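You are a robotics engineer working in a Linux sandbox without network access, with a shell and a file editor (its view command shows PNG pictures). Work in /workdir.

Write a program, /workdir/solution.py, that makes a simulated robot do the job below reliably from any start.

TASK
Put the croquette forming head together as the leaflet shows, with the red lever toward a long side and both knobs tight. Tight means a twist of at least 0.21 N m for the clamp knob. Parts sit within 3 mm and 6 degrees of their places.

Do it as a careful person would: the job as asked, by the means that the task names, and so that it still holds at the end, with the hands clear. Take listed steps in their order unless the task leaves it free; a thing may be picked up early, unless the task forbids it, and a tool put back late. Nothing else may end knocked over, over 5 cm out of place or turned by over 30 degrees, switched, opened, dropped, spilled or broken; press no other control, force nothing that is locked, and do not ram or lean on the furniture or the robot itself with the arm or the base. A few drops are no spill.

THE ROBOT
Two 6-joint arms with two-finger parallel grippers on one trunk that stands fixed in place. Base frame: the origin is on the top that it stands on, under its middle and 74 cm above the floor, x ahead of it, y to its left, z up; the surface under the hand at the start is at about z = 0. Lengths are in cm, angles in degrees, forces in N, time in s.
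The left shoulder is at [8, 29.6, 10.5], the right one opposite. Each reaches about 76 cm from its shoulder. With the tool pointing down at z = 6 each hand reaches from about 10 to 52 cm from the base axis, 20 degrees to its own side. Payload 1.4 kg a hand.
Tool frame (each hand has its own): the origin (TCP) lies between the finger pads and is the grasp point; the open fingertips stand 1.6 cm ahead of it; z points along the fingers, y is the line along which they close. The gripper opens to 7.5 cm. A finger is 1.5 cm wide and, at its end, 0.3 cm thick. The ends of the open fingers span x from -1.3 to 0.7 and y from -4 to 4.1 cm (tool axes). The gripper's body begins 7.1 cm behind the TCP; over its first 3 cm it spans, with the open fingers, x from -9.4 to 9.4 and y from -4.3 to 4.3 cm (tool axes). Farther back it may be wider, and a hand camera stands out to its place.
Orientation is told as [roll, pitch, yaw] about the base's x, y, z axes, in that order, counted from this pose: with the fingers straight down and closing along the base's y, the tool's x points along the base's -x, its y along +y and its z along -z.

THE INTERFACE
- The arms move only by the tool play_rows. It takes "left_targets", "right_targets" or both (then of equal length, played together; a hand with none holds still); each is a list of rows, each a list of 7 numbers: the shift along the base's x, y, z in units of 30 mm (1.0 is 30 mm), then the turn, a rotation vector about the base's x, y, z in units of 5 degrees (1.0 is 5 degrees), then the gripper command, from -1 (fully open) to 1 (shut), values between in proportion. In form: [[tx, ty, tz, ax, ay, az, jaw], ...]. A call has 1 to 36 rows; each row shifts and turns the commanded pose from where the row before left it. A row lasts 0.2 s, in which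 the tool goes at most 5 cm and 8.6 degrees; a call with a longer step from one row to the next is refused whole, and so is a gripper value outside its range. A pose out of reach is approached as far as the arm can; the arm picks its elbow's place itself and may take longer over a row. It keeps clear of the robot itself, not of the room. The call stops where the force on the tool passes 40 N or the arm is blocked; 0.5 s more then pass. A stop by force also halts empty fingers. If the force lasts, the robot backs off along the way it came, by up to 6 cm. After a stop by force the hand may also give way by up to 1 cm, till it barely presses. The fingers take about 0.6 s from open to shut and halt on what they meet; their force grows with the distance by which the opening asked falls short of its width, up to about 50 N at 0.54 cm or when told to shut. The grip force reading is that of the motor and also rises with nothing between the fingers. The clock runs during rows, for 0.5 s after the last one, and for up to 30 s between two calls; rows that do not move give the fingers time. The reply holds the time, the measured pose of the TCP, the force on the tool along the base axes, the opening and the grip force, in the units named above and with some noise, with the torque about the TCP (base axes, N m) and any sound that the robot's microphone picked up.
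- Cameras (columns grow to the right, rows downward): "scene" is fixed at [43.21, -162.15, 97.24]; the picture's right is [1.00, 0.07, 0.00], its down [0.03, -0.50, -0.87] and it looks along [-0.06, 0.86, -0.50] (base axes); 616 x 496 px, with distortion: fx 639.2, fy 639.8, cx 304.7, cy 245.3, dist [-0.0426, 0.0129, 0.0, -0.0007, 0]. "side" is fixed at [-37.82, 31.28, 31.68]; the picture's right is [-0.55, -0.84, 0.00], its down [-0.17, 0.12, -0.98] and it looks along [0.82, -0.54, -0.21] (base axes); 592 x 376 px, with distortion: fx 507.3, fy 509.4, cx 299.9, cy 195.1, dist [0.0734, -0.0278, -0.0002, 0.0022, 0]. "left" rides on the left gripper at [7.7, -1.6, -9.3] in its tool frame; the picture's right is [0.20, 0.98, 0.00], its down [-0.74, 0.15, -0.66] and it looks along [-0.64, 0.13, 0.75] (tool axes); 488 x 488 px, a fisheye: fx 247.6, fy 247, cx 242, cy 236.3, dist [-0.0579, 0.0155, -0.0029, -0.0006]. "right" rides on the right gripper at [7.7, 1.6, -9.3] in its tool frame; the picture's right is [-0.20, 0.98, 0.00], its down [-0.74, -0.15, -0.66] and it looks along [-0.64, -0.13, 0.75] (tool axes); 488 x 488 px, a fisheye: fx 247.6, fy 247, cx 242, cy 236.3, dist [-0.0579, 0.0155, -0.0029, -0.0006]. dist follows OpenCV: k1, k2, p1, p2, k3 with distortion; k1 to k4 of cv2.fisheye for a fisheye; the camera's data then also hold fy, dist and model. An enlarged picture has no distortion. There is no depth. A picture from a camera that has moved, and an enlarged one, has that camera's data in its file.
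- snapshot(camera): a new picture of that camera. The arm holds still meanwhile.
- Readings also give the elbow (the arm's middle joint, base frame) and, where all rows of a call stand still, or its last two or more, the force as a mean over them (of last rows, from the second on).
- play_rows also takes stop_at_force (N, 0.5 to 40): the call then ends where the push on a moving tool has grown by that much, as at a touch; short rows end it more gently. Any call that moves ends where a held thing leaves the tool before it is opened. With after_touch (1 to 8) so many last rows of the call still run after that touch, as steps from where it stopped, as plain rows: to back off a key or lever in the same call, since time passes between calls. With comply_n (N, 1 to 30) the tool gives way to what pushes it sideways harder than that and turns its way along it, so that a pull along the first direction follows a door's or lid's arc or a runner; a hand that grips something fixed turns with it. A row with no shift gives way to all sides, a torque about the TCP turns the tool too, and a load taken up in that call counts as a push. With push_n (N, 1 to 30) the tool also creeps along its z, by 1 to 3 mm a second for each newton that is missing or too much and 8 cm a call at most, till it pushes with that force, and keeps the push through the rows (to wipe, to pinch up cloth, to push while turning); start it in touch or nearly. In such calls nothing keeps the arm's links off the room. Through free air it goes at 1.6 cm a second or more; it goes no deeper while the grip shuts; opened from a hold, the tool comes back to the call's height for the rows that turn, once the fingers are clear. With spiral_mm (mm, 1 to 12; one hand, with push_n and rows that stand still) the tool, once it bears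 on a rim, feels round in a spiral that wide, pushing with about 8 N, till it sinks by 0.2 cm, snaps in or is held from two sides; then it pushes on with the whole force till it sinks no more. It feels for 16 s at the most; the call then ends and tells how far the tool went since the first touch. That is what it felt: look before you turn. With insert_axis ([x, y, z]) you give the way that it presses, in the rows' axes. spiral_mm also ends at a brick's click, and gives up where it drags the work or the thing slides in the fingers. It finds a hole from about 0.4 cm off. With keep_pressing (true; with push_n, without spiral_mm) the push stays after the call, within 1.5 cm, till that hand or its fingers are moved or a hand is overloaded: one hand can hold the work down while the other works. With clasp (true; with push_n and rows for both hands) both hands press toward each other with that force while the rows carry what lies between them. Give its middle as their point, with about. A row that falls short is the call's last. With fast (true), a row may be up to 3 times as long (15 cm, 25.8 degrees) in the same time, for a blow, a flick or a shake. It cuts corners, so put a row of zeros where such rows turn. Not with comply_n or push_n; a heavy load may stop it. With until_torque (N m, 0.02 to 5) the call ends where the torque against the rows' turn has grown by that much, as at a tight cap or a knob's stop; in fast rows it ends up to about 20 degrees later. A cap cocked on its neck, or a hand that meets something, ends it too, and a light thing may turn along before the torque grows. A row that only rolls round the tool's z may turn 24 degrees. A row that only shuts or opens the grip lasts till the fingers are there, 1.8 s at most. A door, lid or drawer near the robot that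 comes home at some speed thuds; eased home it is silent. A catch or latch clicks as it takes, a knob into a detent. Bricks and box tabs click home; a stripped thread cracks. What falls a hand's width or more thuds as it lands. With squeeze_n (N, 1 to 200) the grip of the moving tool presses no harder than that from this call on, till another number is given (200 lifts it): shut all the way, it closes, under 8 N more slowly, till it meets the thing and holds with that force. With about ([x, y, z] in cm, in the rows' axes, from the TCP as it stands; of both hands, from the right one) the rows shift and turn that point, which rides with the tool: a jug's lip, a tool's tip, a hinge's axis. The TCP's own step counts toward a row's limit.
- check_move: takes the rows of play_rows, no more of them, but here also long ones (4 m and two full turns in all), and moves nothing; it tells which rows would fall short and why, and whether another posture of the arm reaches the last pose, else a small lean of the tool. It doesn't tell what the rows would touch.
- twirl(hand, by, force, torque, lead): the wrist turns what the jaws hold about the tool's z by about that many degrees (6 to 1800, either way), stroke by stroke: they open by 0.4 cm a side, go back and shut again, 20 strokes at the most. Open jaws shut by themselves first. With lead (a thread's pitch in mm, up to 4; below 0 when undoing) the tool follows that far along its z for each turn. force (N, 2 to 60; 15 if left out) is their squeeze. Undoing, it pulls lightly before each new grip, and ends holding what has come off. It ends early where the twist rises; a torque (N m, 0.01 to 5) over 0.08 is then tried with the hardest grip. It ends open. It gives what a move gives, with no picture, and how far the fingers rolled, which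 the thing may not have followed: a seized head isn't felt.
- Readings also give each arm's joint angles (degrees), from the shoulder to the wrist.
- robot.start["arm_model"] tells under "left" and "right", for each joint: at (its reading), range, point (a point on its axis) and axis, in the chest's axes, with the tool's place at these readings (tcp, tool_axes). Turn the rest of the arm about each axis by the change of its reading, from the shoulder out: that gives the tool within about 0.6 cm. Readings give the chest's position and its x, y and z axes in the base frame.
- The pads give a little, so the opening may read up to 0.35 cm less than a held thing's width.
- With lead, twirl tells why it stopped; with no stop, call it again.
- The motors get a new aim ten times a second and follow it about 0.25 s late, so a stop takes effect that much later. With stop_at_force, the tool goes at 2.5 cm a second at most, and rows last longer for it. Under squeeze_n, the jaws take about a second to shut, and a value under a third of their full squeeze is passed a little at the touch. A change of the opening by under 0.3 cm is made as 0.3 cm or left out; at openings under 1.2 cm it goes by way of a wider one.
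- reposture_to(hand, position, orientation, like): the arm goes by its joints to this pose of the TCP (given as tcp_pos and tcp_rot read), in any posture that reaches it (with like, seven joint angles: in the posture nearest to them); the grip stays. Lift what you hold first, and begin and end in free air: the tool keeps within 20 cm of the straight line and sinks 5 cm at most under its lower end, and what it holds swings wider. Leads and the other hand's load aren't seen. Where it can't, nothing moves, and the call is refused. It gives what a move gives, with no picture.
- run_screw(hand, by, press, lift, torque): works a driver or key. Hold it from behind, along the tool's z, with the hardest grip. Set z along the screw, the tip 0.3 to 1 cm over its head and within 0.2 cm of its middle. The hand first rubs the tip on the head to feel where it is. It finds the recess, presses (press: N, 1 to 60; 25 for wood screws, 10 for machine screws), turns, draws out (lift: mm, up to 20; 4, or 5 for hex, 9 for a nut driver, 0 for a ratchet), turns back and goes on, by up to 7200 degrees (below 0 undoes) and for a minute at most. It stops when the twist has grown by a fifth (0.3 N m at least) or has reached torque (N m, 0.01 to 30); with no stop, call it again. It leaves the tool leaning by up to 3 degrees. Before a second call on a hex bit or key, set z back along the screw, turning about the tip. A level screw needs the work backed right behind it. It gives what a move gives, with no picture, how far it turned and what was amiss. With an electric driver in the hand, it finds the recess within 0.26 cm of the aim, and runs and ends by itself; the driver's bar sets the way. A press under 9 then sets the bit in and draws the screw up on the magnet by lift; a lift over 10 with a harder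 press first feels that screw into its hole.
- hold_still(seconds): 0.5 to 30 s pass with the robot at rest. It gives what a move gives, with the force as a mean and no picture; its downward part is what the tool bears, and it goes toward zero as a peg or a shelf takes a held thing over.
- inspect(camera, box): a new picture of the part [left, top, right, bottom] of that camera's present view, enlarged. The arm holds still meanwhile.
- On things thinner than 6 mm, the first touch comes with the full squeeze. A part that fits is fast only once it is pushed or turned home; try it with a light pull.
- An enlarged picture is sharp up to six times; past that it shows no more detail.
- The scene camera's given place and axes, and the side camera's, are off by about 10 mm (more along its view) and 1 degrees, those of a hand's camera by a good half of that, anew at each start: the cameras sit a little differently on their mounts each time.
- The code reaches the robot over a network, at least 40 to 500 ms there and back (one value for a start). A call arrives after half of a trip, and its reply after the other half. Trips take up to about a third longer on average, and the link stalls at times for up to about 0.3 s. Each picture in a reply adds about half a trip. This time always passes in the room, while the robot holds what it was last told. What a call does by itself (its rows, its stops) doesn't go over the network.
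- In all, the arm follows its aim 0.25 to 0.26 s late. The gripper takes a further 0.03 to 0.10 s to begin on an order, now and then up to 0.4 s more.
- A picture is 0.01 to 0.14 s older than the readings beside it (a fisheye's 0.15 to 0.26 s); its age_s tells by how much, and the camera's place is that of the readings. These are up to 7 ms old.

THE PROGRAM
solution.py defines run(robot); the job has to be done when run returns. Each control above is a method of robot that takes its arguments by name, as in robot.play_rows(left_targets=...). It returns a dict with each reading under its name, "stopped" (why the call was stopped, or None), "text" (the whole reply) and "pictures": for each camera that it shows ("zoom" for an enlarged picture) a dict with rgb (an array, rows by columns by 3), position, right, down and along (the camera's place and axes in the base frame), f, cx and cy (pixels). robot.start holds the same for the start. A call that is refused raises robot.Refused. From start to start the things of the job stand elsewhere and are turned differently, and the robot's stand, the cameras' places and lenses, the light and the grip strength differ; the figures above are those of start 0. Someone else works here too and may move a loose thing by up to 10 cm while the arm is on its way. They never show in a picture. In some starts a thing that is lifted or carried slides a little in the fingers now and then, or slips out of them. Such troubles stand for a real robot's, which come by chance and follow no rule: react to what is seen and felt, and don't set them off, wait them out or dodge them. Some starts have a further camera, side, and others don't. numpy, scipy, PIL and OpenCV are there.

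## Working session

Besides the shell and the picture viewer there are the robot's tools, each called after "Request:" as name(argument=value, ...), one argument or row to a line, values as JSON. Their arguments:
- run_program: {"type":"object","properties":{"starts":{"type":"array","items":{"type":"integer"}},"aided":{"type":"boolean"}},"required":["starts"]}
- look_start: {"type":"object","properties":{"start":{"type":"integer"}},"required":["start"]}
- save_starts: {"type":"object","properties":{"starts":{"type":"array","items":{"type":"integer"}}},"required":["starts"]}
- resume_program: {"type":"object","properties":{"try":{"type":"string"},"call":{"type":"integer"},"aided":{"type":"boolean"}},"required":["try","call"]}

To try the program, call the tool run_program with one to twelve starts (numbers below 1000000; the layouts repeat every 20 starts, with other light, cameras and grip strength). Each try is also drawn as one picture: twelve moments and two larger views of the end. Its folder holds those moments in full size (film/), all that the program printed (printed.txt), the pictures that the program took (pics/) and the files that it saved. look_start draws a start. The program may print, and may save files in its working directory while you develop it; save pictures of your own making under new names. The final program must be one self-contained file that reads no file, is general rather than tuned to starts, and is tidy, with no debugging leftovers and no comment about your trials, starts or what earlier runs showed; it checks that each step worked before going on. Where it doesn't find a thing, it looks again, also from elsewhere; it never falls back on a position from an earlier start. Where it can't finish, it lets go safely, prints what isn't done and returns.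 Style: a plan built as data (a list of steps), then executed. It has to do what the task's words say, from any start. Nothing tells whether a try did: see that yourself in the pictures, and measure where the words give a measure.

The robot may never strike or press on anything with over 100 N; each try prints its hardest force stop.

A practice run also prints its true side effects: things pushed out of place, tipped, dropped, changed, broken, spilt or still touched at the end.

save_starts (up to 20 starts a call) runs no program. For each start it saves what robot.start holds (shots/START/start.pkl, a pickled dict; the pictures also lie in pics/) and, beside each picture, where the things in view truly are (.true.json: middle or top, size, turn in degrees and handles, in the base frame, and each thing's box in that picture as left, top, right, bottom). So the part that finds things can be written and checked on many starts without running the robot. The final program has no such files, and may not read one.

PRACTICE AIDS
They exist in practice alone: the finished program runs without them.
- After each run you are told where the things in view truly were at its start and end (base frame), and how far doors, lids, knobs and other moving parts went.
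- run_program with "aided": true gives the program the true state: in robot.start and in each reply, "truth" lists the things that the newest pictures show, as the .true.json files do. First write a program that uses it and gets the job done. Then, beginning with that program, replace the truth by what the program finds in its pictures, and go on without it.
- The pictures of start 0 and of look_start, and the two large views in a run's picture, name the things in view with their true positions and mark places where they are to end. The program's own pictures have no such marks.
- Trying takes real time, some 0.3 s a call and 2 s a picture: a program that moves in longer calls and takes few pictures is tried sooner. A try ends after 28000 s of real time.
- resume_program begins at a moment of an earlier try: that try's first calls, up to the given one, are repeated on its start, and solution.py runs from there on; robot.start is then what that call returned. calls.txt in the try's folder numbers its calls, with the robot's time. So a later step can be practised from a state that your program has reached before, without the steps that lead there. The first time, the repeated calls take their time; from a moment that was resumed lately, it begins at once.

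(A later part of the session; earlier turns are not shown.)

```bash
cd /workdir; ls; ls src tools; wc -l src/*.py; cat src/build.sh 2>/dev/null || cat build.sh; ls runs | tail -20
```

```text
__pycache__
build.sh
pics
runs
shots
solution.py
src
st25_1.pkl
start0
tools
src:
arm.py
bench.py
cfg.py
debug.py
exp1.py
exp10.py
exp2.py
exp3.py
exp4.py
exp5.py
exp6.py
exp7.py
exp8.py
exp9.py
exp_common.py
find.py
grasp.py
hand.py
job.py
job_old.py
kin.py
kin_old.py
log.py
main_dev.py
plan.py
scout.py
see.py
shapes.py

tools:
cal005.pkl
dev.py
ed.py
fits005.pkl
mont.py
names.py
ov.py
par1.pkl
params.py
plot.py
rect.py
res1.pkl
res18.pkl
res3.pkl
t1.py
t10.py
t11.py
t12.py
t13.py
t14.py
t15.py
t16.py
t17.py
t18.py
t19.py
t2.py
t20.py
t21.py
t3.py
t4.py
t5.py
t6.py
t7.py
t8.py
t9.py
tl.sh
   315 src/arm.py
   135 src/bench.py
     1 src/cfg.py
   110 src/debug.py
    23 src/exp1.py
    13 src/exp10.py
    18 src/exp2.py
    13 src/exp3.py
    33 src/exp4.py
    15 src/exp5.py
     9 src/exp6.py
    23 src/exp7.py
    36 src/exp8.py
    22 src/exp9.py
    30 src/exp_common.py
   144 src/find.py
   143 src/grasp.py
   143 src/hand.py
   286 src/job.py
   399 src/job_old.py
   151 src/kin.py
   125 src/kin_old.py
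    10 src/log.py
    19 src/main_dev.py
    27 src/plan.py
   106 src/scout.py
   176 src/see.py
   282 src/shapes.py
  2807 total
#!/bin/bash
cd /workdir/src
cat kin.py shapes.py see.py find.py arm.py bench.py grasp.py plan.py scout.py hand.py job.py "$@" > ../solution.py
python3 -m py_compile ../solution.py
python3 /workdir/tools/names.py
022_start37
022_start43
022_start44
022_start45
022_start47
023_start47
024_start45
024_start47
025_start46
025_start48
025_start52
025_start53
025_start54
025_start55
025_start56
025_start57
025_start58
025_start59
025_start63
025_start67
```

```bash
cd /workdir/src; cat job.py
```

```text
# ---------------------------------------------------------------- fitting parts

HOVER = 0.4
PROBES = [(0, 0, 0)] * 2 + [(*polar(r, a), 0) for r, turns in ((0.08, (0, 180, 90, 270)), (0.15, (45, 225, 135, 315))) for a in turns]
MATING = {"jaw": [PIN, (*JAW_TIP, 0)], "ring": [(3.1, 0, 0), (-3.1, 0, 0)], "bridge": [(STUD_X, 0, 0), (-STUD_X, 0, 0)]}
SLACK = {"jaw": 1.0, "ring": 1.6, "bridge": 1.0, "sleeve": 1.2, "knob": 0.8, "nozzle": 0.7, "tube": 1.0}


def misalignment(kind, miss):
    """How far the part's holes and edges are off sideways, measured against the play that they have."""
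    points = np.array(MATING.get(kind, [(0, 0, 0)]), float)
    return np.hypot(*(miss[:3] + np.cross(miss[3:], points))[:, :2].T).max() / SLACK[kind]


def look_at_seat(arm, bench, part):
    plate = bench.plate.points()
    near = np.linalg.norm(plate[:, :2] - part.middle()[:2], axis=1) < 8.5
    return arm.look_at(np.vstack([part.points(), plate[near]]))


class Fitter:
    """Carries out the Fitting steps."""

    def __init__(self, hand):
        self.hand, self.arm, self.bench = hand, hand.arm, hand.bench

    def fetch(self, step, wary):
        """Take up a part for the step, by way of a nearer spot if need be; gives its seat."""
        arm, bench = self.arm, self.bench
        parts = [p for p in bench.loose(step.kind) if p.T[2, 3] > 1.0] or bench.loose(step.kind)
        if not parts:
            raise Trouble(f"no {step.kind} was found")
        for _ in range(3):
            grasp, direct = choose_grasp(arm, bench, parts, [bench.plate.T @ seat for seat in step.seats], step.depth + 1.2)
            if grasp is NO_GRASP:
                break
            self.hand.pick(grasp, wary)
            if direct:
                return inv(bench.plate.T) @ grasp.target
            self.hand.set_down(grasp.target)
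        bench.bad_grasps.clear()
        raise Trouble(f"the hand cannot get at the {step.kind}")

    def line_up(self, step, seat):
        """Bring the held part to rest just over the seat; gives the seat's pose as last seen."""
        arm, hand, part, lift = self.arm, self.hand, self.hand.part, pose(p=(step.depth + HOVER) * UP)
        target = self.bench.plate.T @ seat
        for look in range(7):
            if look:
                arm.settle(target @ lift @ inv(hand.hold), 0.6)
            part.T = arm.tool() @ hand.hold
            view = look_at_seat(arm, self.bench, part)
            hand.sight_held(view)
            target = self.bench.sight_guides(view, step.onto) @ seat
            if arm.margin(target @ inv(hand.hold)) < 0 or self.bench.relief(part).clearance(
                    apply(target @ inv(hand.hold), hand_points(round(arm.opening(), 1))), 0.0) < -0.5:
                raise Trouble(f"the {part.kind} has slid too far in the fingers")
            miss = gap(target @ lift, part.T)
            if part.kind not in PERIODS:
                target, miss[5] = target @ flat(0, 0, np.degrees(miss[5])), 0
            if look and misalignment(part.kind, miss) < 0.07 + 0.01 * look and abs(miss[2]) < 0.3:
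                break
        return target

    def level(self, target):
        """How high the held part is over the target."""
        return gap(target, self.arm.tool() @ self.hand.hold)[2]

    def enter(self, step, seat):
        """Get the held part started on its guides, trying a little to each side if it lands on them."""
        arm = self.arm
        over = max(step.depth + HOVER, STUD_TOP - seat[2, 3]) + 1.0
        self.hand.carry(raised(self.bench.plate.T @ seat, over) @ inv(self.hand.hold))
        for aside in PROBES:
            target = self.line_up(step, seat @ pose(p=np.add(step.bias, aside)))
            above, wanted = arm.goal(), step.depth - (0.95 if step.kind == "jaw" else 0.7)
            arm.move(raised(above, wanted - self.level(target), target[:3, 2]), 0.4)
            if self.level(target) < wanted + 0.35:
                return target
            arm.move(raised(above, 0.8))
        raise Trouble(f"the {step.kind} does not go on")

    def insert(self, target):
        """Take the part down to its seat, shaking it loose where it catches."""
        arm, level, catches = self.arm, self.level(target), 0
        bottom = raised(arm.goal(), -level, target[:3, 2])
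        while catches < 4:
            wanted = max(level - 2.0, -0.25 - 0.15 * catches)
            arm.move(raised(bottom, wanted, target[:3, 2]), 0.4)
            level = self.level(target)
            if level > wanted + 0.5:
                catches += 1
                arm.play_joints(arm.shake(raised(bottom, max(wanted, level - 0.9), target[:3, 2])))
                level = self.level(target)
            if level < 0.25 + 0.07 * catches:
                return

    def check_seat(self, step, part, seat):
        """See where the part has ended up; it counts as fitted only if that is its seat."""
        bench, spread, swing = self.bench, [0.2, 0.2, 0.3, 0.04, 0.04, 0.05], 0.06 * (part.kind in PERIODS)
        part.T = bench.plate.T @ seat
        view = look_at_seat(self.arm, bench, part)
        bodies, middle = about_middle(part.kind, bench.sight_assembly(view) @ seat)
        fit = seek(view, bodies, middle, spread, bench.bodies(part), 0.3, swing)
        if fit.share < 0.55:
            fits = [seek(view, bodies, raised(middle, level), spread, bench.bodies(part), 1.0, 4 * swing)
                    for level in np.arange(0, step.depth + 0.3, 0.35)]
            fit = max([fit] + [f for f in fits if f.share > fit.share + 0.08], key=lambda f: f.share)
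        shift, sight_line = fit.X[:3, 3] - middle[:3, 3], unit(middle[:3, 3] - view.T[:3, 3])
        shift -= 0.5 * (shift @ sight_line) * sight_line
        if fit.share < 0.4:
            bench.forget(part)
            raise Trouble(f"the {part.kind} is not at its place")
        if np.linalg.norm(shift) > 0.28 or np.linalg.norm(gap(middle, fit.X)[3:]) > np.radians(5):
            part.T = fit.X @ bodies[0][1]
            raise Trouble(f"the {part.kind} does not sit right")
        part.seat = seat

    def fit(self, step, wary):
        seat = self.fetch(step, wary)
        part = self.hand.part
        self.insert(self.enter(step, seat))
        self.hand.let_go()
        self.check_seat(step, part, seat)
        return part


# ---------------------------------------------------------------- screwing the knobs down

# Torques (N m) beyond what the hand feels when it turns a free knob.
SNUG, TIGHT, TIGHT_ENOUGH = 0.11, 0.39, 0.28
RUNNING_SQUEEZE, FULL_SQUEEZE = 20, 200
MOST_TURNS = 10


class Screwer:
    """Carries out the Screwing steps."""

    def __init__(self, hand):
        self.hand, self.arm, self.bench = hand, hand.arm, hand.bench

    def sight_knob(self, knob, seat):
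        """Look at a knob on its stud; gives its height above the seat."""
        bench = self.bench
        view = look_at_seat(self.arm, bench, knob)
        target = bench.sight_assembly(view, knob) @ seat
        expected = raised(target, knob.seat[2, 3] - seat[2, 3])
        fit = seek(view, [(knob.shape, np.eye(4))], expected, [0.05, 0.05, 0.3, 0.02, 0.02, 0.1], bench.bodies(knob), 0.1, 0)
        if fit.share < 0.4:
            bench.forget(knob)
            raise Trouble("the knob is not on its stud")
        height = gap(target, fit.X)[2]
        knob.seat, knob.T = raised(seat, max(height, 0)), fit.X
        return height

    def take(self, knob, seat, hand, squeeze):
        """Shut the fingers on the knob; gives the pose of its foot."""
        arm = self.arm
        for _ in range(3):
            arm.settle(pose(p=knob.T[:3, 3]) @ hand, 0.3)
            self.sight_knob(knob, seat)
            foot = pose(p=knob.T[:3, 3])
            if np.linalg.norm(gap(foot @ hand, arm.tool())[:3] * [1, 0.6, 0.6]) < 0.22:
                break
        arm.grip(0.0, squeeze_n=squeeze)
        if not self.hand.has(GRIPS["knob"]):
            raise Trouble("the fingers missed the knob")
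        return foot

    def run_down(self, foot, stroke):
        """Turn the knob through one stroke; gives the torque at its end, or infinity if that rose on the way."""
        try:
            self.arm.play(paced([self.arm.goal()] + [foot @ hand for hand in stroke[1:]], 3.0), until_torque=0.12)
        except Halted:
            return np.inf
        return self.arm.twist()

    def tighten(self, foot, stroke, idle):
        """Turn the knob a few degrees at a time; tells whether it took the full torque."""
        torques = [0.0] * 4
        for turned in range(3, STROKE_STEP * (len(stroke) - 1) + 1, 3):
            self.arm.play([foot @ flat(0, 0, -turned) @ stroke[0]] * 2)
            torques.append(self.arm.twist() - idle)
            if np.mean(torques[-2:]) > TIGHT:
                return True
        return np.mean(torques[-5:]) > TIGHT_ENOUGH

    def swing_to(self, foot, stroke, start):
        """Take the open fingers round the knob to that pose of the stroke."""
        arm = self.arm
        now = int(np.argmin([np.linalg.norm(gap(foot @ hand, arm.tool())[3:]) for hand in stroke]))
        way = stroke[start:now][::-1] if start < now else stroke[min(now + 1, start):start + 1]
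        arm.play(paced([arm.goal()] + [raised(foot @ hand, 0.3) for hand in way], 3.0))

    def screw(self, step):
        arm, rise = self.arm, GRIPS["knob"].rise
        knob = min((p for p in self.bench.fitted() if p.kind == "knob"), key=lambda p: np.linalg.norm(gap(p.seat, step.seat)[:3]))
        stroke = best_stroke(arm, self.bench, knob)
        middle, idling, snug = max(0, len(stroke) // 2 - 3), [], False
        self.hand.reach(raised(pose(p=knob.T[:3, 3]) @ stroke[0], rise), KNOB_OPENING)
        for _ in range(MOST_TURNS * 360 // (STROKE_STEP * (len(stroke) - 1))):
            idle, tight = np.median(idling or [0.05]), False
            try:
                if snug:
                    foot = self.take(knob, step.seat, stroke[middle], FULL_SQUEEZE)
                    snug, tight = False, self.tighten(foot, stroke[middle:middle + 7], idle)
                else:
                    foot = self.take(knob, step.seat, stroke[0], RUNNING_SQUEEZE)
                    idling.append(self.run_down(foot, stroke))
                    snug = idling[-1] > idle + SNUG
                    idling = [torque for torque in idling if torque < 0.3]
            finally:
                arm.grip(KNOB_OPENING, squeeze_n=FULL_SQUEEZE)
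            if tight:
                arm.lift(rise + 0.5)
                if self.sight_knob(knob, step.seat) > 0.5:
                    raise Trouble("the knob is stiff but not down")
                return knob
            self.swing_to(foot, stroke, middle if snug else 0)
        raise Trouble("the knob does not get tight")


# ---------------------------------------------------------------- working through the plan

ATTEMPTS = 7


class Job:
    def __init__(self, robot):
        self.arm = Arm(robot)
        self.bench = Bench(self.arm.chain.base)
        self.scout, self.hand = Scout(self.arm, self.bench), Hand(self.arm, self.bench)
        self.fitter, self.screwer = Fitter(self.hand), Screwer(self.hand)
        self.done = {}

    def pending(self):
        """The steps that are not done, or whose part is no longer in place."""
        return [step for step in PLAN if self.done.get(step.name) not in self.bench.fitted()]

    def take_stock(self, step, troubled):
        """Make sure that the hand is empty and the map is good enough for the step."""
        where = self.arm.tool()[:3, 3]
        self.hand.free()
        if not self.bench.parts:
            self.scout.survey()
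        elif troubled:
            self.scout.find_plate_again()
            self.scout.search(where)
        if isinstance(step, Fitting) and not self.bench.loose(step.kind):
            self.scout.search(self.bench.plate.middle())

    def work(self):
        failures, troubled = Counter(), False
        while self.pending():
            step = self.pending()[0]
            try:
                self.take_stock(step, troubled)
                self.done[step.name] = self.fitter.fit(step, not troubled) if isinstance(step, Fitting) else self.screwer.screw(step)
                troubled = False
            except Trouble as trouble:
                print(f"{step.name}: {trouble}")
                failures[step.name] += 1
                troubled = True
                if failures[step.name] == ATTEMPTS:
                    return

    def withdraw(self):
        """End with the hand empty and away from the work."""
        for _ in range(3):
            with suppress(Trouble):
                self.hand.free()
                self.scout.go(self.arm.station(-20, 22, 16))
                return


def run(robot):
    park_left_arm(robot)
    job = Job(robot)
    try:
        job.work()
    finally:
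        job.withdraw()
    left = [step.name for step in job.pending()]
    print("Not done: " + "; ".join(left) if left else "The forming head is put together.")
```

```bash
cd /workdir/src; cat kin.py shapes.py
```

```text
from collections import Counter, namedtuple
from contextlib import suppress
from functools import lru_cache
from itertools import groupby, product

import cv2
import numpy as np
from scipy.optimize import least_squares
from scipy.spatial import ConvexHull
from scipy.spatial.transform import Rotation

UP = np.array([0.0, 0.0, 1.0])
DOWN_AXES = np.diag([-1.0, 1.0, -1.0])


def turn(vec):
    """Rotation matrix of a rotation vector (radians)."""
    x, y, z = vec
    a = (x * x + y * y + z * z) ** 0.5
    if a < 1e-12:
        return np.eye(3)
    k = np.array([[0, -z, y], [z, 0, -x], [-y, x, 0]]) / a
    return np.eye(3) + np.sin(a) * k + (1 - np.cos(a)) * k @ k


def turn_of(R):
    return Rotation.from_matrix(R).as_rotvec()


def about_z(deg):
    return turn([0, 0, np.radians(deg)])


def pose(R=None, p=(0, 0, 0)):
    T = np.eye(4)
    if R is not None:
        T[:3, :3] = R
    T[:3, 3] = p
    return T


def flat(x, y, yaw=0.0, z=0.0):
    return pose(about_z(yaw), (x, y, z))


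def inv(T):
    return pose(T[:3, :3].T, -T[:3, :3].T @ T[:3, 3])


def apply(T, P):
    return np.asarray(P, float) @ T[:3, :3].T + T[:3, 3]


def nudge(T, d):
    """T shifted by d[:3] and turned by d[3:] in its own frame."""
    return T @ pose(turn(d[3:]), d[:3])


def gap(A, B):
    """The d for which nudge(A, d) is B."""
    D = inv(A) @ B
    return np.r_[D[:3, 3], turn_of(D[:3, :3])]


def yaw_of(T):
    return np.degrees(np.arctan2(T[1, 0] - T[0, 1], T[0, 0] + T[1, 1]))


def wrap(deg, period=360.0):
    return (deg + period / 2) % period - period / 2


def unit(v):
    v = np.asarray(v, float)
    return v / (np.linalg.norm(v, axis=-1, keepdims=True) + 1e-12)


def nearest_rotation(M):
    u, _, vt = np.linalg.svd(M)
    return u @ vt


def cross(a, b):
    return np.array([a[1] * b[2] - a[2] * b[1], a[2] * b[0] - a[0] * b[2], a[0] * b[1] - a[1] * b[0]])


def angle_about(axis, a, b):
    """The turn about the axis that takes a toward b (radians)."""
    return np.arctan2(axis @ cross(a, b), a @ b - (a @ axis) * (b @ axis))


def raised(T, height, up=UP):
    return pose(T[:3, :3], T[:3, 3] + height * up)


def tilt_of(T):
    return np.degrees(np.arccos(min(1.0, abs(T[2, 2]))))


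def tool_pose(p, yaw, lean=0.0):
    """The tool pointing down, turned by yaw, its fingers then swung away from the camera by lean."""
    return pose(about_z(yaw) @ turn([0, -np.radians(lean), 0]) @ DOWN_AXES, p)


class Chain:
    """Forward and inverse kinematics of one arm, in the base frame."""

    JOINTS = [0, 1, 3, 4, 5, 6]

    def __init__(self, start, side):
        m = start["arm_model"][side]
        chest = np.array(start["chest position"])
        self.zero = np.radians(m["at"])[self.JOINTS]
        self.limits = np.radians(m["range"])[self.JOINTS]
        self.limits[2, 0] = np.radians(22)
        self.points = P = np.array(m["point"])[self.JOINTS] + chest
        self.axes = A = unit(np.array(m["axis"])[self.JOINTS])
        self.tool = pose(nearest_rotation(np.array(m["tool_axes"]).T), m["tcp"] + chest)
        self.wrist = P[5] + A[5] * ((P[4] - P[5]) @ A[5])
        self.base = np.r_[P[0, :2], 0.0]

    def forward(self, q):
        T = self.tool
        for point, axis, angle in zip(self.points[::-1], self.axes[::-1], (q - self.zero)[::-1]):
            R = turn(axis * angle)
            T = pose(R, point - R @ point) @ T
        return T

    def inverse(self, T):
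        """The elbow-up joint angles that come nearest to T (limits not applied)."""
        P, A, d = self.points, self.axes, np.zeros(6)
        D = T @ inv(self.tool)
        wrist = apply(D, self.wrist) - P[0]
        d[0] = angle_about(A[0], self.wrist - P[0], wrist)
        back = turn(-d[0] * A[0])
        R = back @ D[:3, :3]
        pitch = angle_about(A[1], A[5], R @ A[5])
        pitched = turn(pitch * A[1])
        span = P[0] + back @ wrist + pitched @ (P[3] - self.wrist) - P[1]
        upper, fore, span = (v - A[1] * (v @ A[1]) for v in (P[2] - P[1], P[3] - P[2], span))
        bend = (span @ span - upper @ upper - fore @ fore) / (2 * np.sqrt((upper @ upper) * (fore @ fore)))
        d[2] = np.arccos(np.clip(bend, -1, 1)) - angle_about(A[1], upper, fore)
        d[1] = angle_about(A[1], upper + turn(d[2] * A[1]) @ fore, span)
        d[3] = pitch - d[1] - d[2]
        d[4] = angle_about(A[4], A[5], pitched.T @ R @ A[5])
        d[5] = angle_about(A[5], A[4], (pitched @ turn(d[4] * A[4])).T @ R @ A[4])
        return wrap(self.zero + d, 2 * np.pi)

    def margins(self, q):
        """Degrees from each joint to its nearer limit."""
        return np.degrees(np.minimum(q - self.limits[:, 0], self.limits[:, 1] - q))


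# ---------------------------------------------------------------- part models (cm)

def arc(cx, cy, r, a0=0.0, a1=360.0, step=0.1):
    n = max(4, int(abs(np.radians(a1 - a0)) * r / step), int(abs(a1 - a0) / 10))
    a = np.radians(np.linspace(a0, a1, n + 1))
    return np.c_[cx + r * np.cos(a), cy + r * np.sin(a)]


def resample(loop, step=0.1):
    """Evenly spaced points and unit tangents of a closed outline."""
    loop = np.vstack([loop, loop[:1]])
    seg = np.diff(loop, axis=0)
    length = np.hypot(*seg.T)
    keep = length > 1e-9
    first, seg, length = loop[:-1][keep], seg[keep], length[keep]
    ends = np.cumsum(length)
    n = max(24, int(ends[-1] / step))
    s = (np.arange(n) + 0.5) * ends[-1] / n
    i = np.searchsorted(ends, s)
    along = seg[i] / length[i, None]
    return first[i] + along * (s - ends[i] + length[i])[:, None], along


class Slab:
    """An outline with round holes, extruded from z0 to z1."""

    CELL = 0.04

    def __init__(self, outline, holes, z0, z1):
        self.z0, self.z1, self.holes, self.depth = z0, z1, holes, None
        self.outline = outline
        self.middle = (outline.min(0) + outline.max(0)) / 2
        self.radius = np.hypot(*(outline - self.middle).T).max()

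    def tiers(self):
        """Outlines, each with the height that the body has within it."""
        return [(self.z1, self.outline)]

    def inside(self, xy):
        """How deep points lie within the outline (negative outside)."""
        half = self.radius + 1.0
        if self.depth is None:
            n = int(2 * half / self.CELL) + 1
            mask = np.zeros((n, n), np.uint8)
            cells = lambda p: np.round((p - self.middle + half) / self.CELL * 16).astype(np.int32)
            cv2.fillPoly(mask, [cells(self.outline)], 1, shift=4)
            for hole in self.holes:
                cv2.fillPoly(mask, [cells(arc(*hole))], 0, shift=4)
            self.depth = (cv2.distanceTransform(mask, cv2.DIST_L2, 5) - 1.0
                          - cv2.distanceTransform(1 - mask, cv2.DIST_L2, 5)) * self.CELL
        ij = np.clip(((xy - self.middle + half) / self.CELL + 0.5).astype(int), 0, len(self.depth) - 1)
        return self.depth[ij[..., 1], ij[..., 0]]

    def blocks(self, P, eye, grow):
        """Which sight lines from the points P to the eye pass through the slab."""
        d = eye - P
        dz = np.where(np.abs(d[:, 2]) < 1e-6, 1e-6, d[:, 2])
        ta, tb = (self.z0 - grow - P[:, 2]) / dz, (self.z1 + grow - P[:, 2]) / dz
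        o, e = P[:, :2] - self.middle, d[:, :2]
        a, b = (e * e).sum(1) + 1e-9, (o * e).sum(1)
        disc = b * b - a * ((o * o).sum(1) - (self.radius + grow) ** 2)
        root = np.sqrt(np.maximum(disc, 0))
        t0 = np.maximum(np.maximum(np.minimum(ta, tb), (-b - root) / a), 0)
        t1 = np.minimum(np.minimum(np.maximum(ta, tb), (-b + root) / a), 1)
        hit = (disc > 0) & (t1 > t0)
        i = np.nonzero(hit)[0]
        if len(i):
            t = t0[i, None] + (t1 - t0)[i, None] * np.linspace(0, 1, 9)
            hit[i] = (self.inside(P[i, None, :2] + t[..., None] * e[i, None]) > -grow).any(1)
        return hit


class Solid:
    """The convex hull of some points."""

    def __init__(self, points):
        self.points, self.planes = points, ConvexHull(points).equations

    def tiers(self):
        z = self.points[:, 2]
        chords = np.linspace(self.points[:, None], self.points[None], 60).reshape(-1, 3)
        levels = np.arange(z.min(), z.max() - 0.5, 1.0)
        return [(level + 1.0, cv2.convexHull(chords[chords[:, 2] >= level, :2].astype(np.float32))[:, 0]) for level in levels]

    def blocks(self, P, eye, grow):
        at_point = P @ self.planes[:, :3].T + self.planes[:, 3] - grow
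        at_eye = self.planes[:, :3] @ eye + self.planes[:, 3] - grow
        t = at_point / (at_point - at_eye + 1e-9)
        enters = np.where(at_point > 0, np.where(at_eye > 0, 2, t), 0).max(1)
        return enters < np.where(at_eye > 0, t, 1).min(1)


class Shape:
    """A part as edges to look for in pictures and slabs that hide them."""

    def __init__(self):
        self.points, self.tangents = np.zeros((0, 3)), np.zeros((0, 3))
        self.posts, self.slabs = [], []

    def rim(self, loop, z):
        p, t = resample(loop)
        self.points = np.vstack([self.points, np.c_[p, np.full(len(p), z)]])
        self.tangents = np.vstack([self.tangents, np.c_[t, np.zeros(len(t))]])

    def line(self, corners, step=0.1):
        for a, b in zip(corners[:-1], corners[1:]):
            n = max(1, int(np.linalg.norm(b - a) / step))
            self.points = np.vstack([self.points, a + (b - a) * (np.arange(n)[:, None] + 0.5) / n])
            self.tangents = np.vstack([self.tangents, np.tile(unit(b - a), (n, 1))])
        return self

    def slab(self, outline, holes, z0, z1, corners=()):
        self.slabs.append(Slab(outline, holes, z0, z1))
        for loop in [outline] + [arc(*h) for h in holes]:
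            self.rim(loop, z0)
            self.rim(loop, z1)
        self.posts += [(x, y, 0.0, z0, z1) for x, y in corners]
        return self

    def post(self, x, y, r, z0, z1, bevel=0.0, bore=0.0, mouth=0.0, foot=True):
        """An upright cylinder with a bevelled top and, optionally, a countersunk bore."""
        self.slabs.append(Slab(arc(x, y, r), [(x, y, bore + mouth)] if bore else [], z0, z1 - bevel))
        self.posts.append((x, y, r, z0, z1 - bevel))
        self.rim(arc(x, y, r), z1 - bevel)
        if foot:
            self.rim(arc(x, y, r), z0)
        if bevel:
            self.slabs.append(Slab(arc(x, y, r - bevel / 2), [(x, y, bore + mouth)] if bore else [], z0, z1))
            self.rim(arc(x, y, r - bevel), z1)
        if bore:
            self.rim(arc(x, y, bore + mouth), z1)
        if mouth:
            self.rim(arc(x, y, bore), z1 - mouth)
        return self

    def edges(self, eye):
        """Edge points and tangents, with the posts' outlines as seen from the eye."""
        P, T = [self.points], [self.tangents]
        for x, y, r, z0, z1 in self.posts:
            n = max(3, int((z1 - z0) / 0.1))
            z = z0 + (z1 - z0) * (np.arange(n) + 1.0) / (n + 1)
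            reach = np.hypot(eye[0] - x, eye[1] - y)
            if reach < 1.5 * r:
                continue
            toward, spread = np.arctan2(eye[1] - y, eye[0] - x), np.arccos(r / reach)
            for a in (toward + spread, toward - spread)[:2 if r else 1]:
                P.append(np.c_[np.full(n, x + r * np.cos(a)), np.full(n, y + r * np.sin(a)), z])
                T.append(np.tile(UP, (n, 1)))
        return np.vstack(P), np.vstack(T)

    def blocks(self, P, eye, grow):
        hit = np.zeros(len(P), bool)
        for slab in self.slabs:
            hit |= slab.blocks(P, eye, grow)
        return hit


def polar(r, deg):
    return r * np.cos(np.radians(deg)), r * np.sin(np.radians(deg))


PLATE_TOP, STUD_X, STUD_TOP, PIN_TOP = 1.6, 7.84, 7.28, 2.71
PIN = np.array([4.695, 0.577, 0.0])
PEG = np.array([2.905, 1.112, 0.0])
JAW_TOP, RING_TOP, SLEEVE_TOP, BRIDGE_TOP, KNOB_TOP, NOZZLE_TOP, TUBE_TOP = 1.4, 0.6, 3.2, 1.0, 1.8, 3.4, 4.4
SPIGOT, SHANK, LEVER = 0.9, 3.0, 8.6
JAW_TIP = np.array([0.152, 1.16])
SIXTHS = [about_z(60 * k) for k in range(6)]


def make_shapes():
    corners = [arc(x * 7.91, y * 4.905, 1.58, a, a + 90) for x, y, a in ((1, 1, 0), (-1, 1, 90), (-1, -1, 180), (1, -1, 270))]
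    plate = Shape().slab(np.vstack(corners), [(0, 0, 1.56)], 0.48, PLATE_TOP)
    for R in SIXTHS:
        plate.post(*(R @ PIN)[:2], 0.295, PLATE_TOP, PIN_TOP, bevel=0.11)
    for x in (STUD_X, -STUD_X):
        plate.post(x, 0, 0.385, PLATE_TOP, STUD_TOP, bevel=0.06)

    sector = np.vstack([JAW_TIP, arc(0, 0, 5.802, -19.15, 39.2)])
    jaw = Shape().slab(sector, [(*PIN[:2], 0.375)], 0.02, JAW_TOP - 0.015, corners=sector[[0, 1, -1]])
    jaw.post(*PEG[:2], 0.6, JAW_TOP - 0.015, 3.0, bevel=0.15, foot=False)

    disc = np.vstack([arc(0, 0, 5.585, -77.5, 257.5), arc(0, -8.7, 1.21, 180, 360)])
    ring = Shape().slab(disc, [(0, 0, 1.495)] + [(*(R @ [2.891, 1.112, 0])[:2], 0.755) for R in SIXTHS], 0, RING_TOP)
    ring.post(0, -LEVER, 0.895, RING_TOP, 3.4, bevel=0.2)

    bar = np.vstack([arc(7.8, 0, 1.571, -81, 81), [[0.23, 2.768], [-0.23, 2.768]],
                     arc(-7.8, 0, 1.571, 99, 261), [[-0.23, -2.768], [0.23, -2.768]]])
    bridge = Shape().slab(bar, [(0, 0, 1.576), (7.8, 0, 0.49), (-7.8, 0, 0.49)], 0.03, BRIDGE_TOP - 0.01)

    def on_board(x, up):
        return np.array([x, up * np.sin(np.radians(27.3)), up * np.cos(np.radians(27.3))])

    leaflet = Shape().line([on_board(-21, 29.6), on_board(-21, 0), on_board(21, 0), on_board(21, 29.6)], 0.4)
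    for up in (9.6, 18.1, 26.5):
        leaflet.line([on_board(-20, up), on_board(20, up)], 1.0)
    for x in (-10, 0, 10):
        leaflet.line([on_board(x, 1), on_board(x, 26.5)], 1.0)
    leaflet.slabs.append(Solid(np.array([p for x in (-21, 21) for p in (on_board(x, 0), on_board(x, 29.6), (x, 19.3, 0))])))
    return {
        "leaflet": leaflet, "plate": plate, "jaw": jaw, "ring": ring, "bridge": bridge,
        "sleeve": Shape().post(0, 0, 0.89, 0.03, SLEEVE_TOP - 0.02, bore=0.45, mouth=0.1),
        "knob": Shape().post(0, 0, 1.472, 0.38, KNOB_TOP, bore=0.455).post(0, 0, 1.05, 0, 0.38),
        "nozzle": Shape().post(0, 0, 1.985, SPIGOT + 0.02, NOZZLE_TOP - 0.01, bore=0.855, mouth=0.145).post(0, 0, 1.49, 0.07, SPIGOT + 0.02),
        "tube": Shape().post(0, 0, 1.185, SHANK + 0.01, TUBE_TOP - 0.01, bore=0.505).post(0, 0, 0.8, 0.07, SHANK + 0.01),
    }


SHAPES = make_shapes()

# Cross sections of a finger from its tip up: front z, x and outer y; back z, x and outer y; inner y.
FINGER = np.array([[1.6, 0.5, 0.28, 1.6, -0.53, 0.17, 0.0], [1.27, 0.52, 0.335, 1.0, -1.07, 0.27, -0.02],
                   [-1.16, 0.536, 0.76, -0.63, -2.61, 0.8, 0.05], [-3.2, 0.556, 1.6, -3.17, -4.86, 1.7, 0.21],
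                   [-4.6, 0.6, 2.15, -4.1, -7.0, 2.2, 0.3], [-6.0, 0.6, 2.3, -4.6, -9.3, 2.3, 0.35]])
FINGER_TIP, FULL_OPENING = 1.6, 7.5


def box_corners(xs, ys, zs):
    return np.array([(x, y, z) for x in xs for y in ys for z in zs], float)


def stands_shape(base):
    """The robot's own column and the feet of its arms; base is where one arm stands."""
    stands = Shape().post(0, 0, 5.0, 0, 4.5).post(0, 0, 3.2, 0, 45)
    for y in (base[1], -base[1]):
        foot = box_corners((0.5, 9), (y - 10, y + 10), (0,))[[0, 1, 3, 2], :2]
        stands.post(base[0], y, 5.2, 0, 22).slab(foot, [], 0, 0.6)
    return stands


def finger_corners(opening):
    """Per finger and section: the front inner, front outer, back outer and back inner corner (tool frame)."""
    one = np.array([[(xf, yi, zf), (xf, yf, zf), (xb, yb, zb), (xb, yi, zb)] for zf, xf, yf, zb, xb, yb, yi in FINGER])
    one[..., 1] += opening / 2
    return one, one * [1, -1, 1]


def gripper_shape(opening):
    """The gripper as what it hides from the hand's camera."""
    shape = Shape()
    for finger in finger_corners(opening):
        shape.slabs += [Solid(finger[i:i + 2].reshape(-1, 3)) for i in range(len(FINGER) - 1)]
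    shape.slabs.append(Solid(box_corners((-9.3, 1.4), (-6.3, 6.3), (-22, -6.0))))
    return shape


def finger_outline(opening):
    """The edges of the open fingers that stand out against the table."""
    shape = Shape()
    for finger in finger_corners(opening):
        shape.line(np.vstack([finger[3::-1, 1], finger[0, 0], finger[:4, 3]]), 0.04)
    return shape


def patch(a, b, c, step=0.55):
    """Points that fill the parallelogram with the corner a and its neighbours b and c."""
    a, b, c = (np.asarray(v, float) for v in (a, b, c))
    s, t = (np.linspace(0, 1, 2 + int(np.linalg.norm(v - a) / step)) for v in (b, c))
    return (a + s[:, None, None] * (b - a) + t[:, None] * (c - a)).reshape(-1, 3)


@lru_cache(maxsize=None)
def hand_points(opening):
    """Points on those sides of the fingers, gripper, camera and wrist that could touch things (tool frame)."""
    points = []
    for finger in finger_corners(opening):
        for low, high in zip(finger[:-1], finger[1:]):
            for corners in np.linspace(low, high, 2 + int(np.abs(high - low).max() / 0.45)):
                for a, b in ((0, 1), (1, 2), (2, 3), (3, 0)):
                    points.append(np.linspace(corners[a], corners[b], 2 + int(np.abs(corners[a] - corners[b]).max() / 0.9)))
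    half = max(4.4, opening / 2 + 2.6)
    points.append(patch((-9.4, -half, -6.2), (1.4, -half, -6.2), (-9.4, half, -6.2), 0.8))
    points.append(patch((1.4, -half, -6.2), (1.4, -half, -9.0), (1.4, half, -6.2), 0.8))
    camera = [(6.2, -8.9), (9.3, -8.9), (10.1, -10.1), (10.1, -12.5)]
    for (x0, z0), (x1, z1) in zip(camera[:-1], camera[1:]):
        points.append(patch((x0, -0.6, z0), (x1, -0.6, z1), (x0, 3.8, z0), 0.8))
    for z in (-13.0, -20.0):
        wrist = arc(-4.4, 0, 7.0, step=1.0)
        points.append(np.c_[wrist, np.full(len(wrist), z)])
    return np.vstack(points)
```

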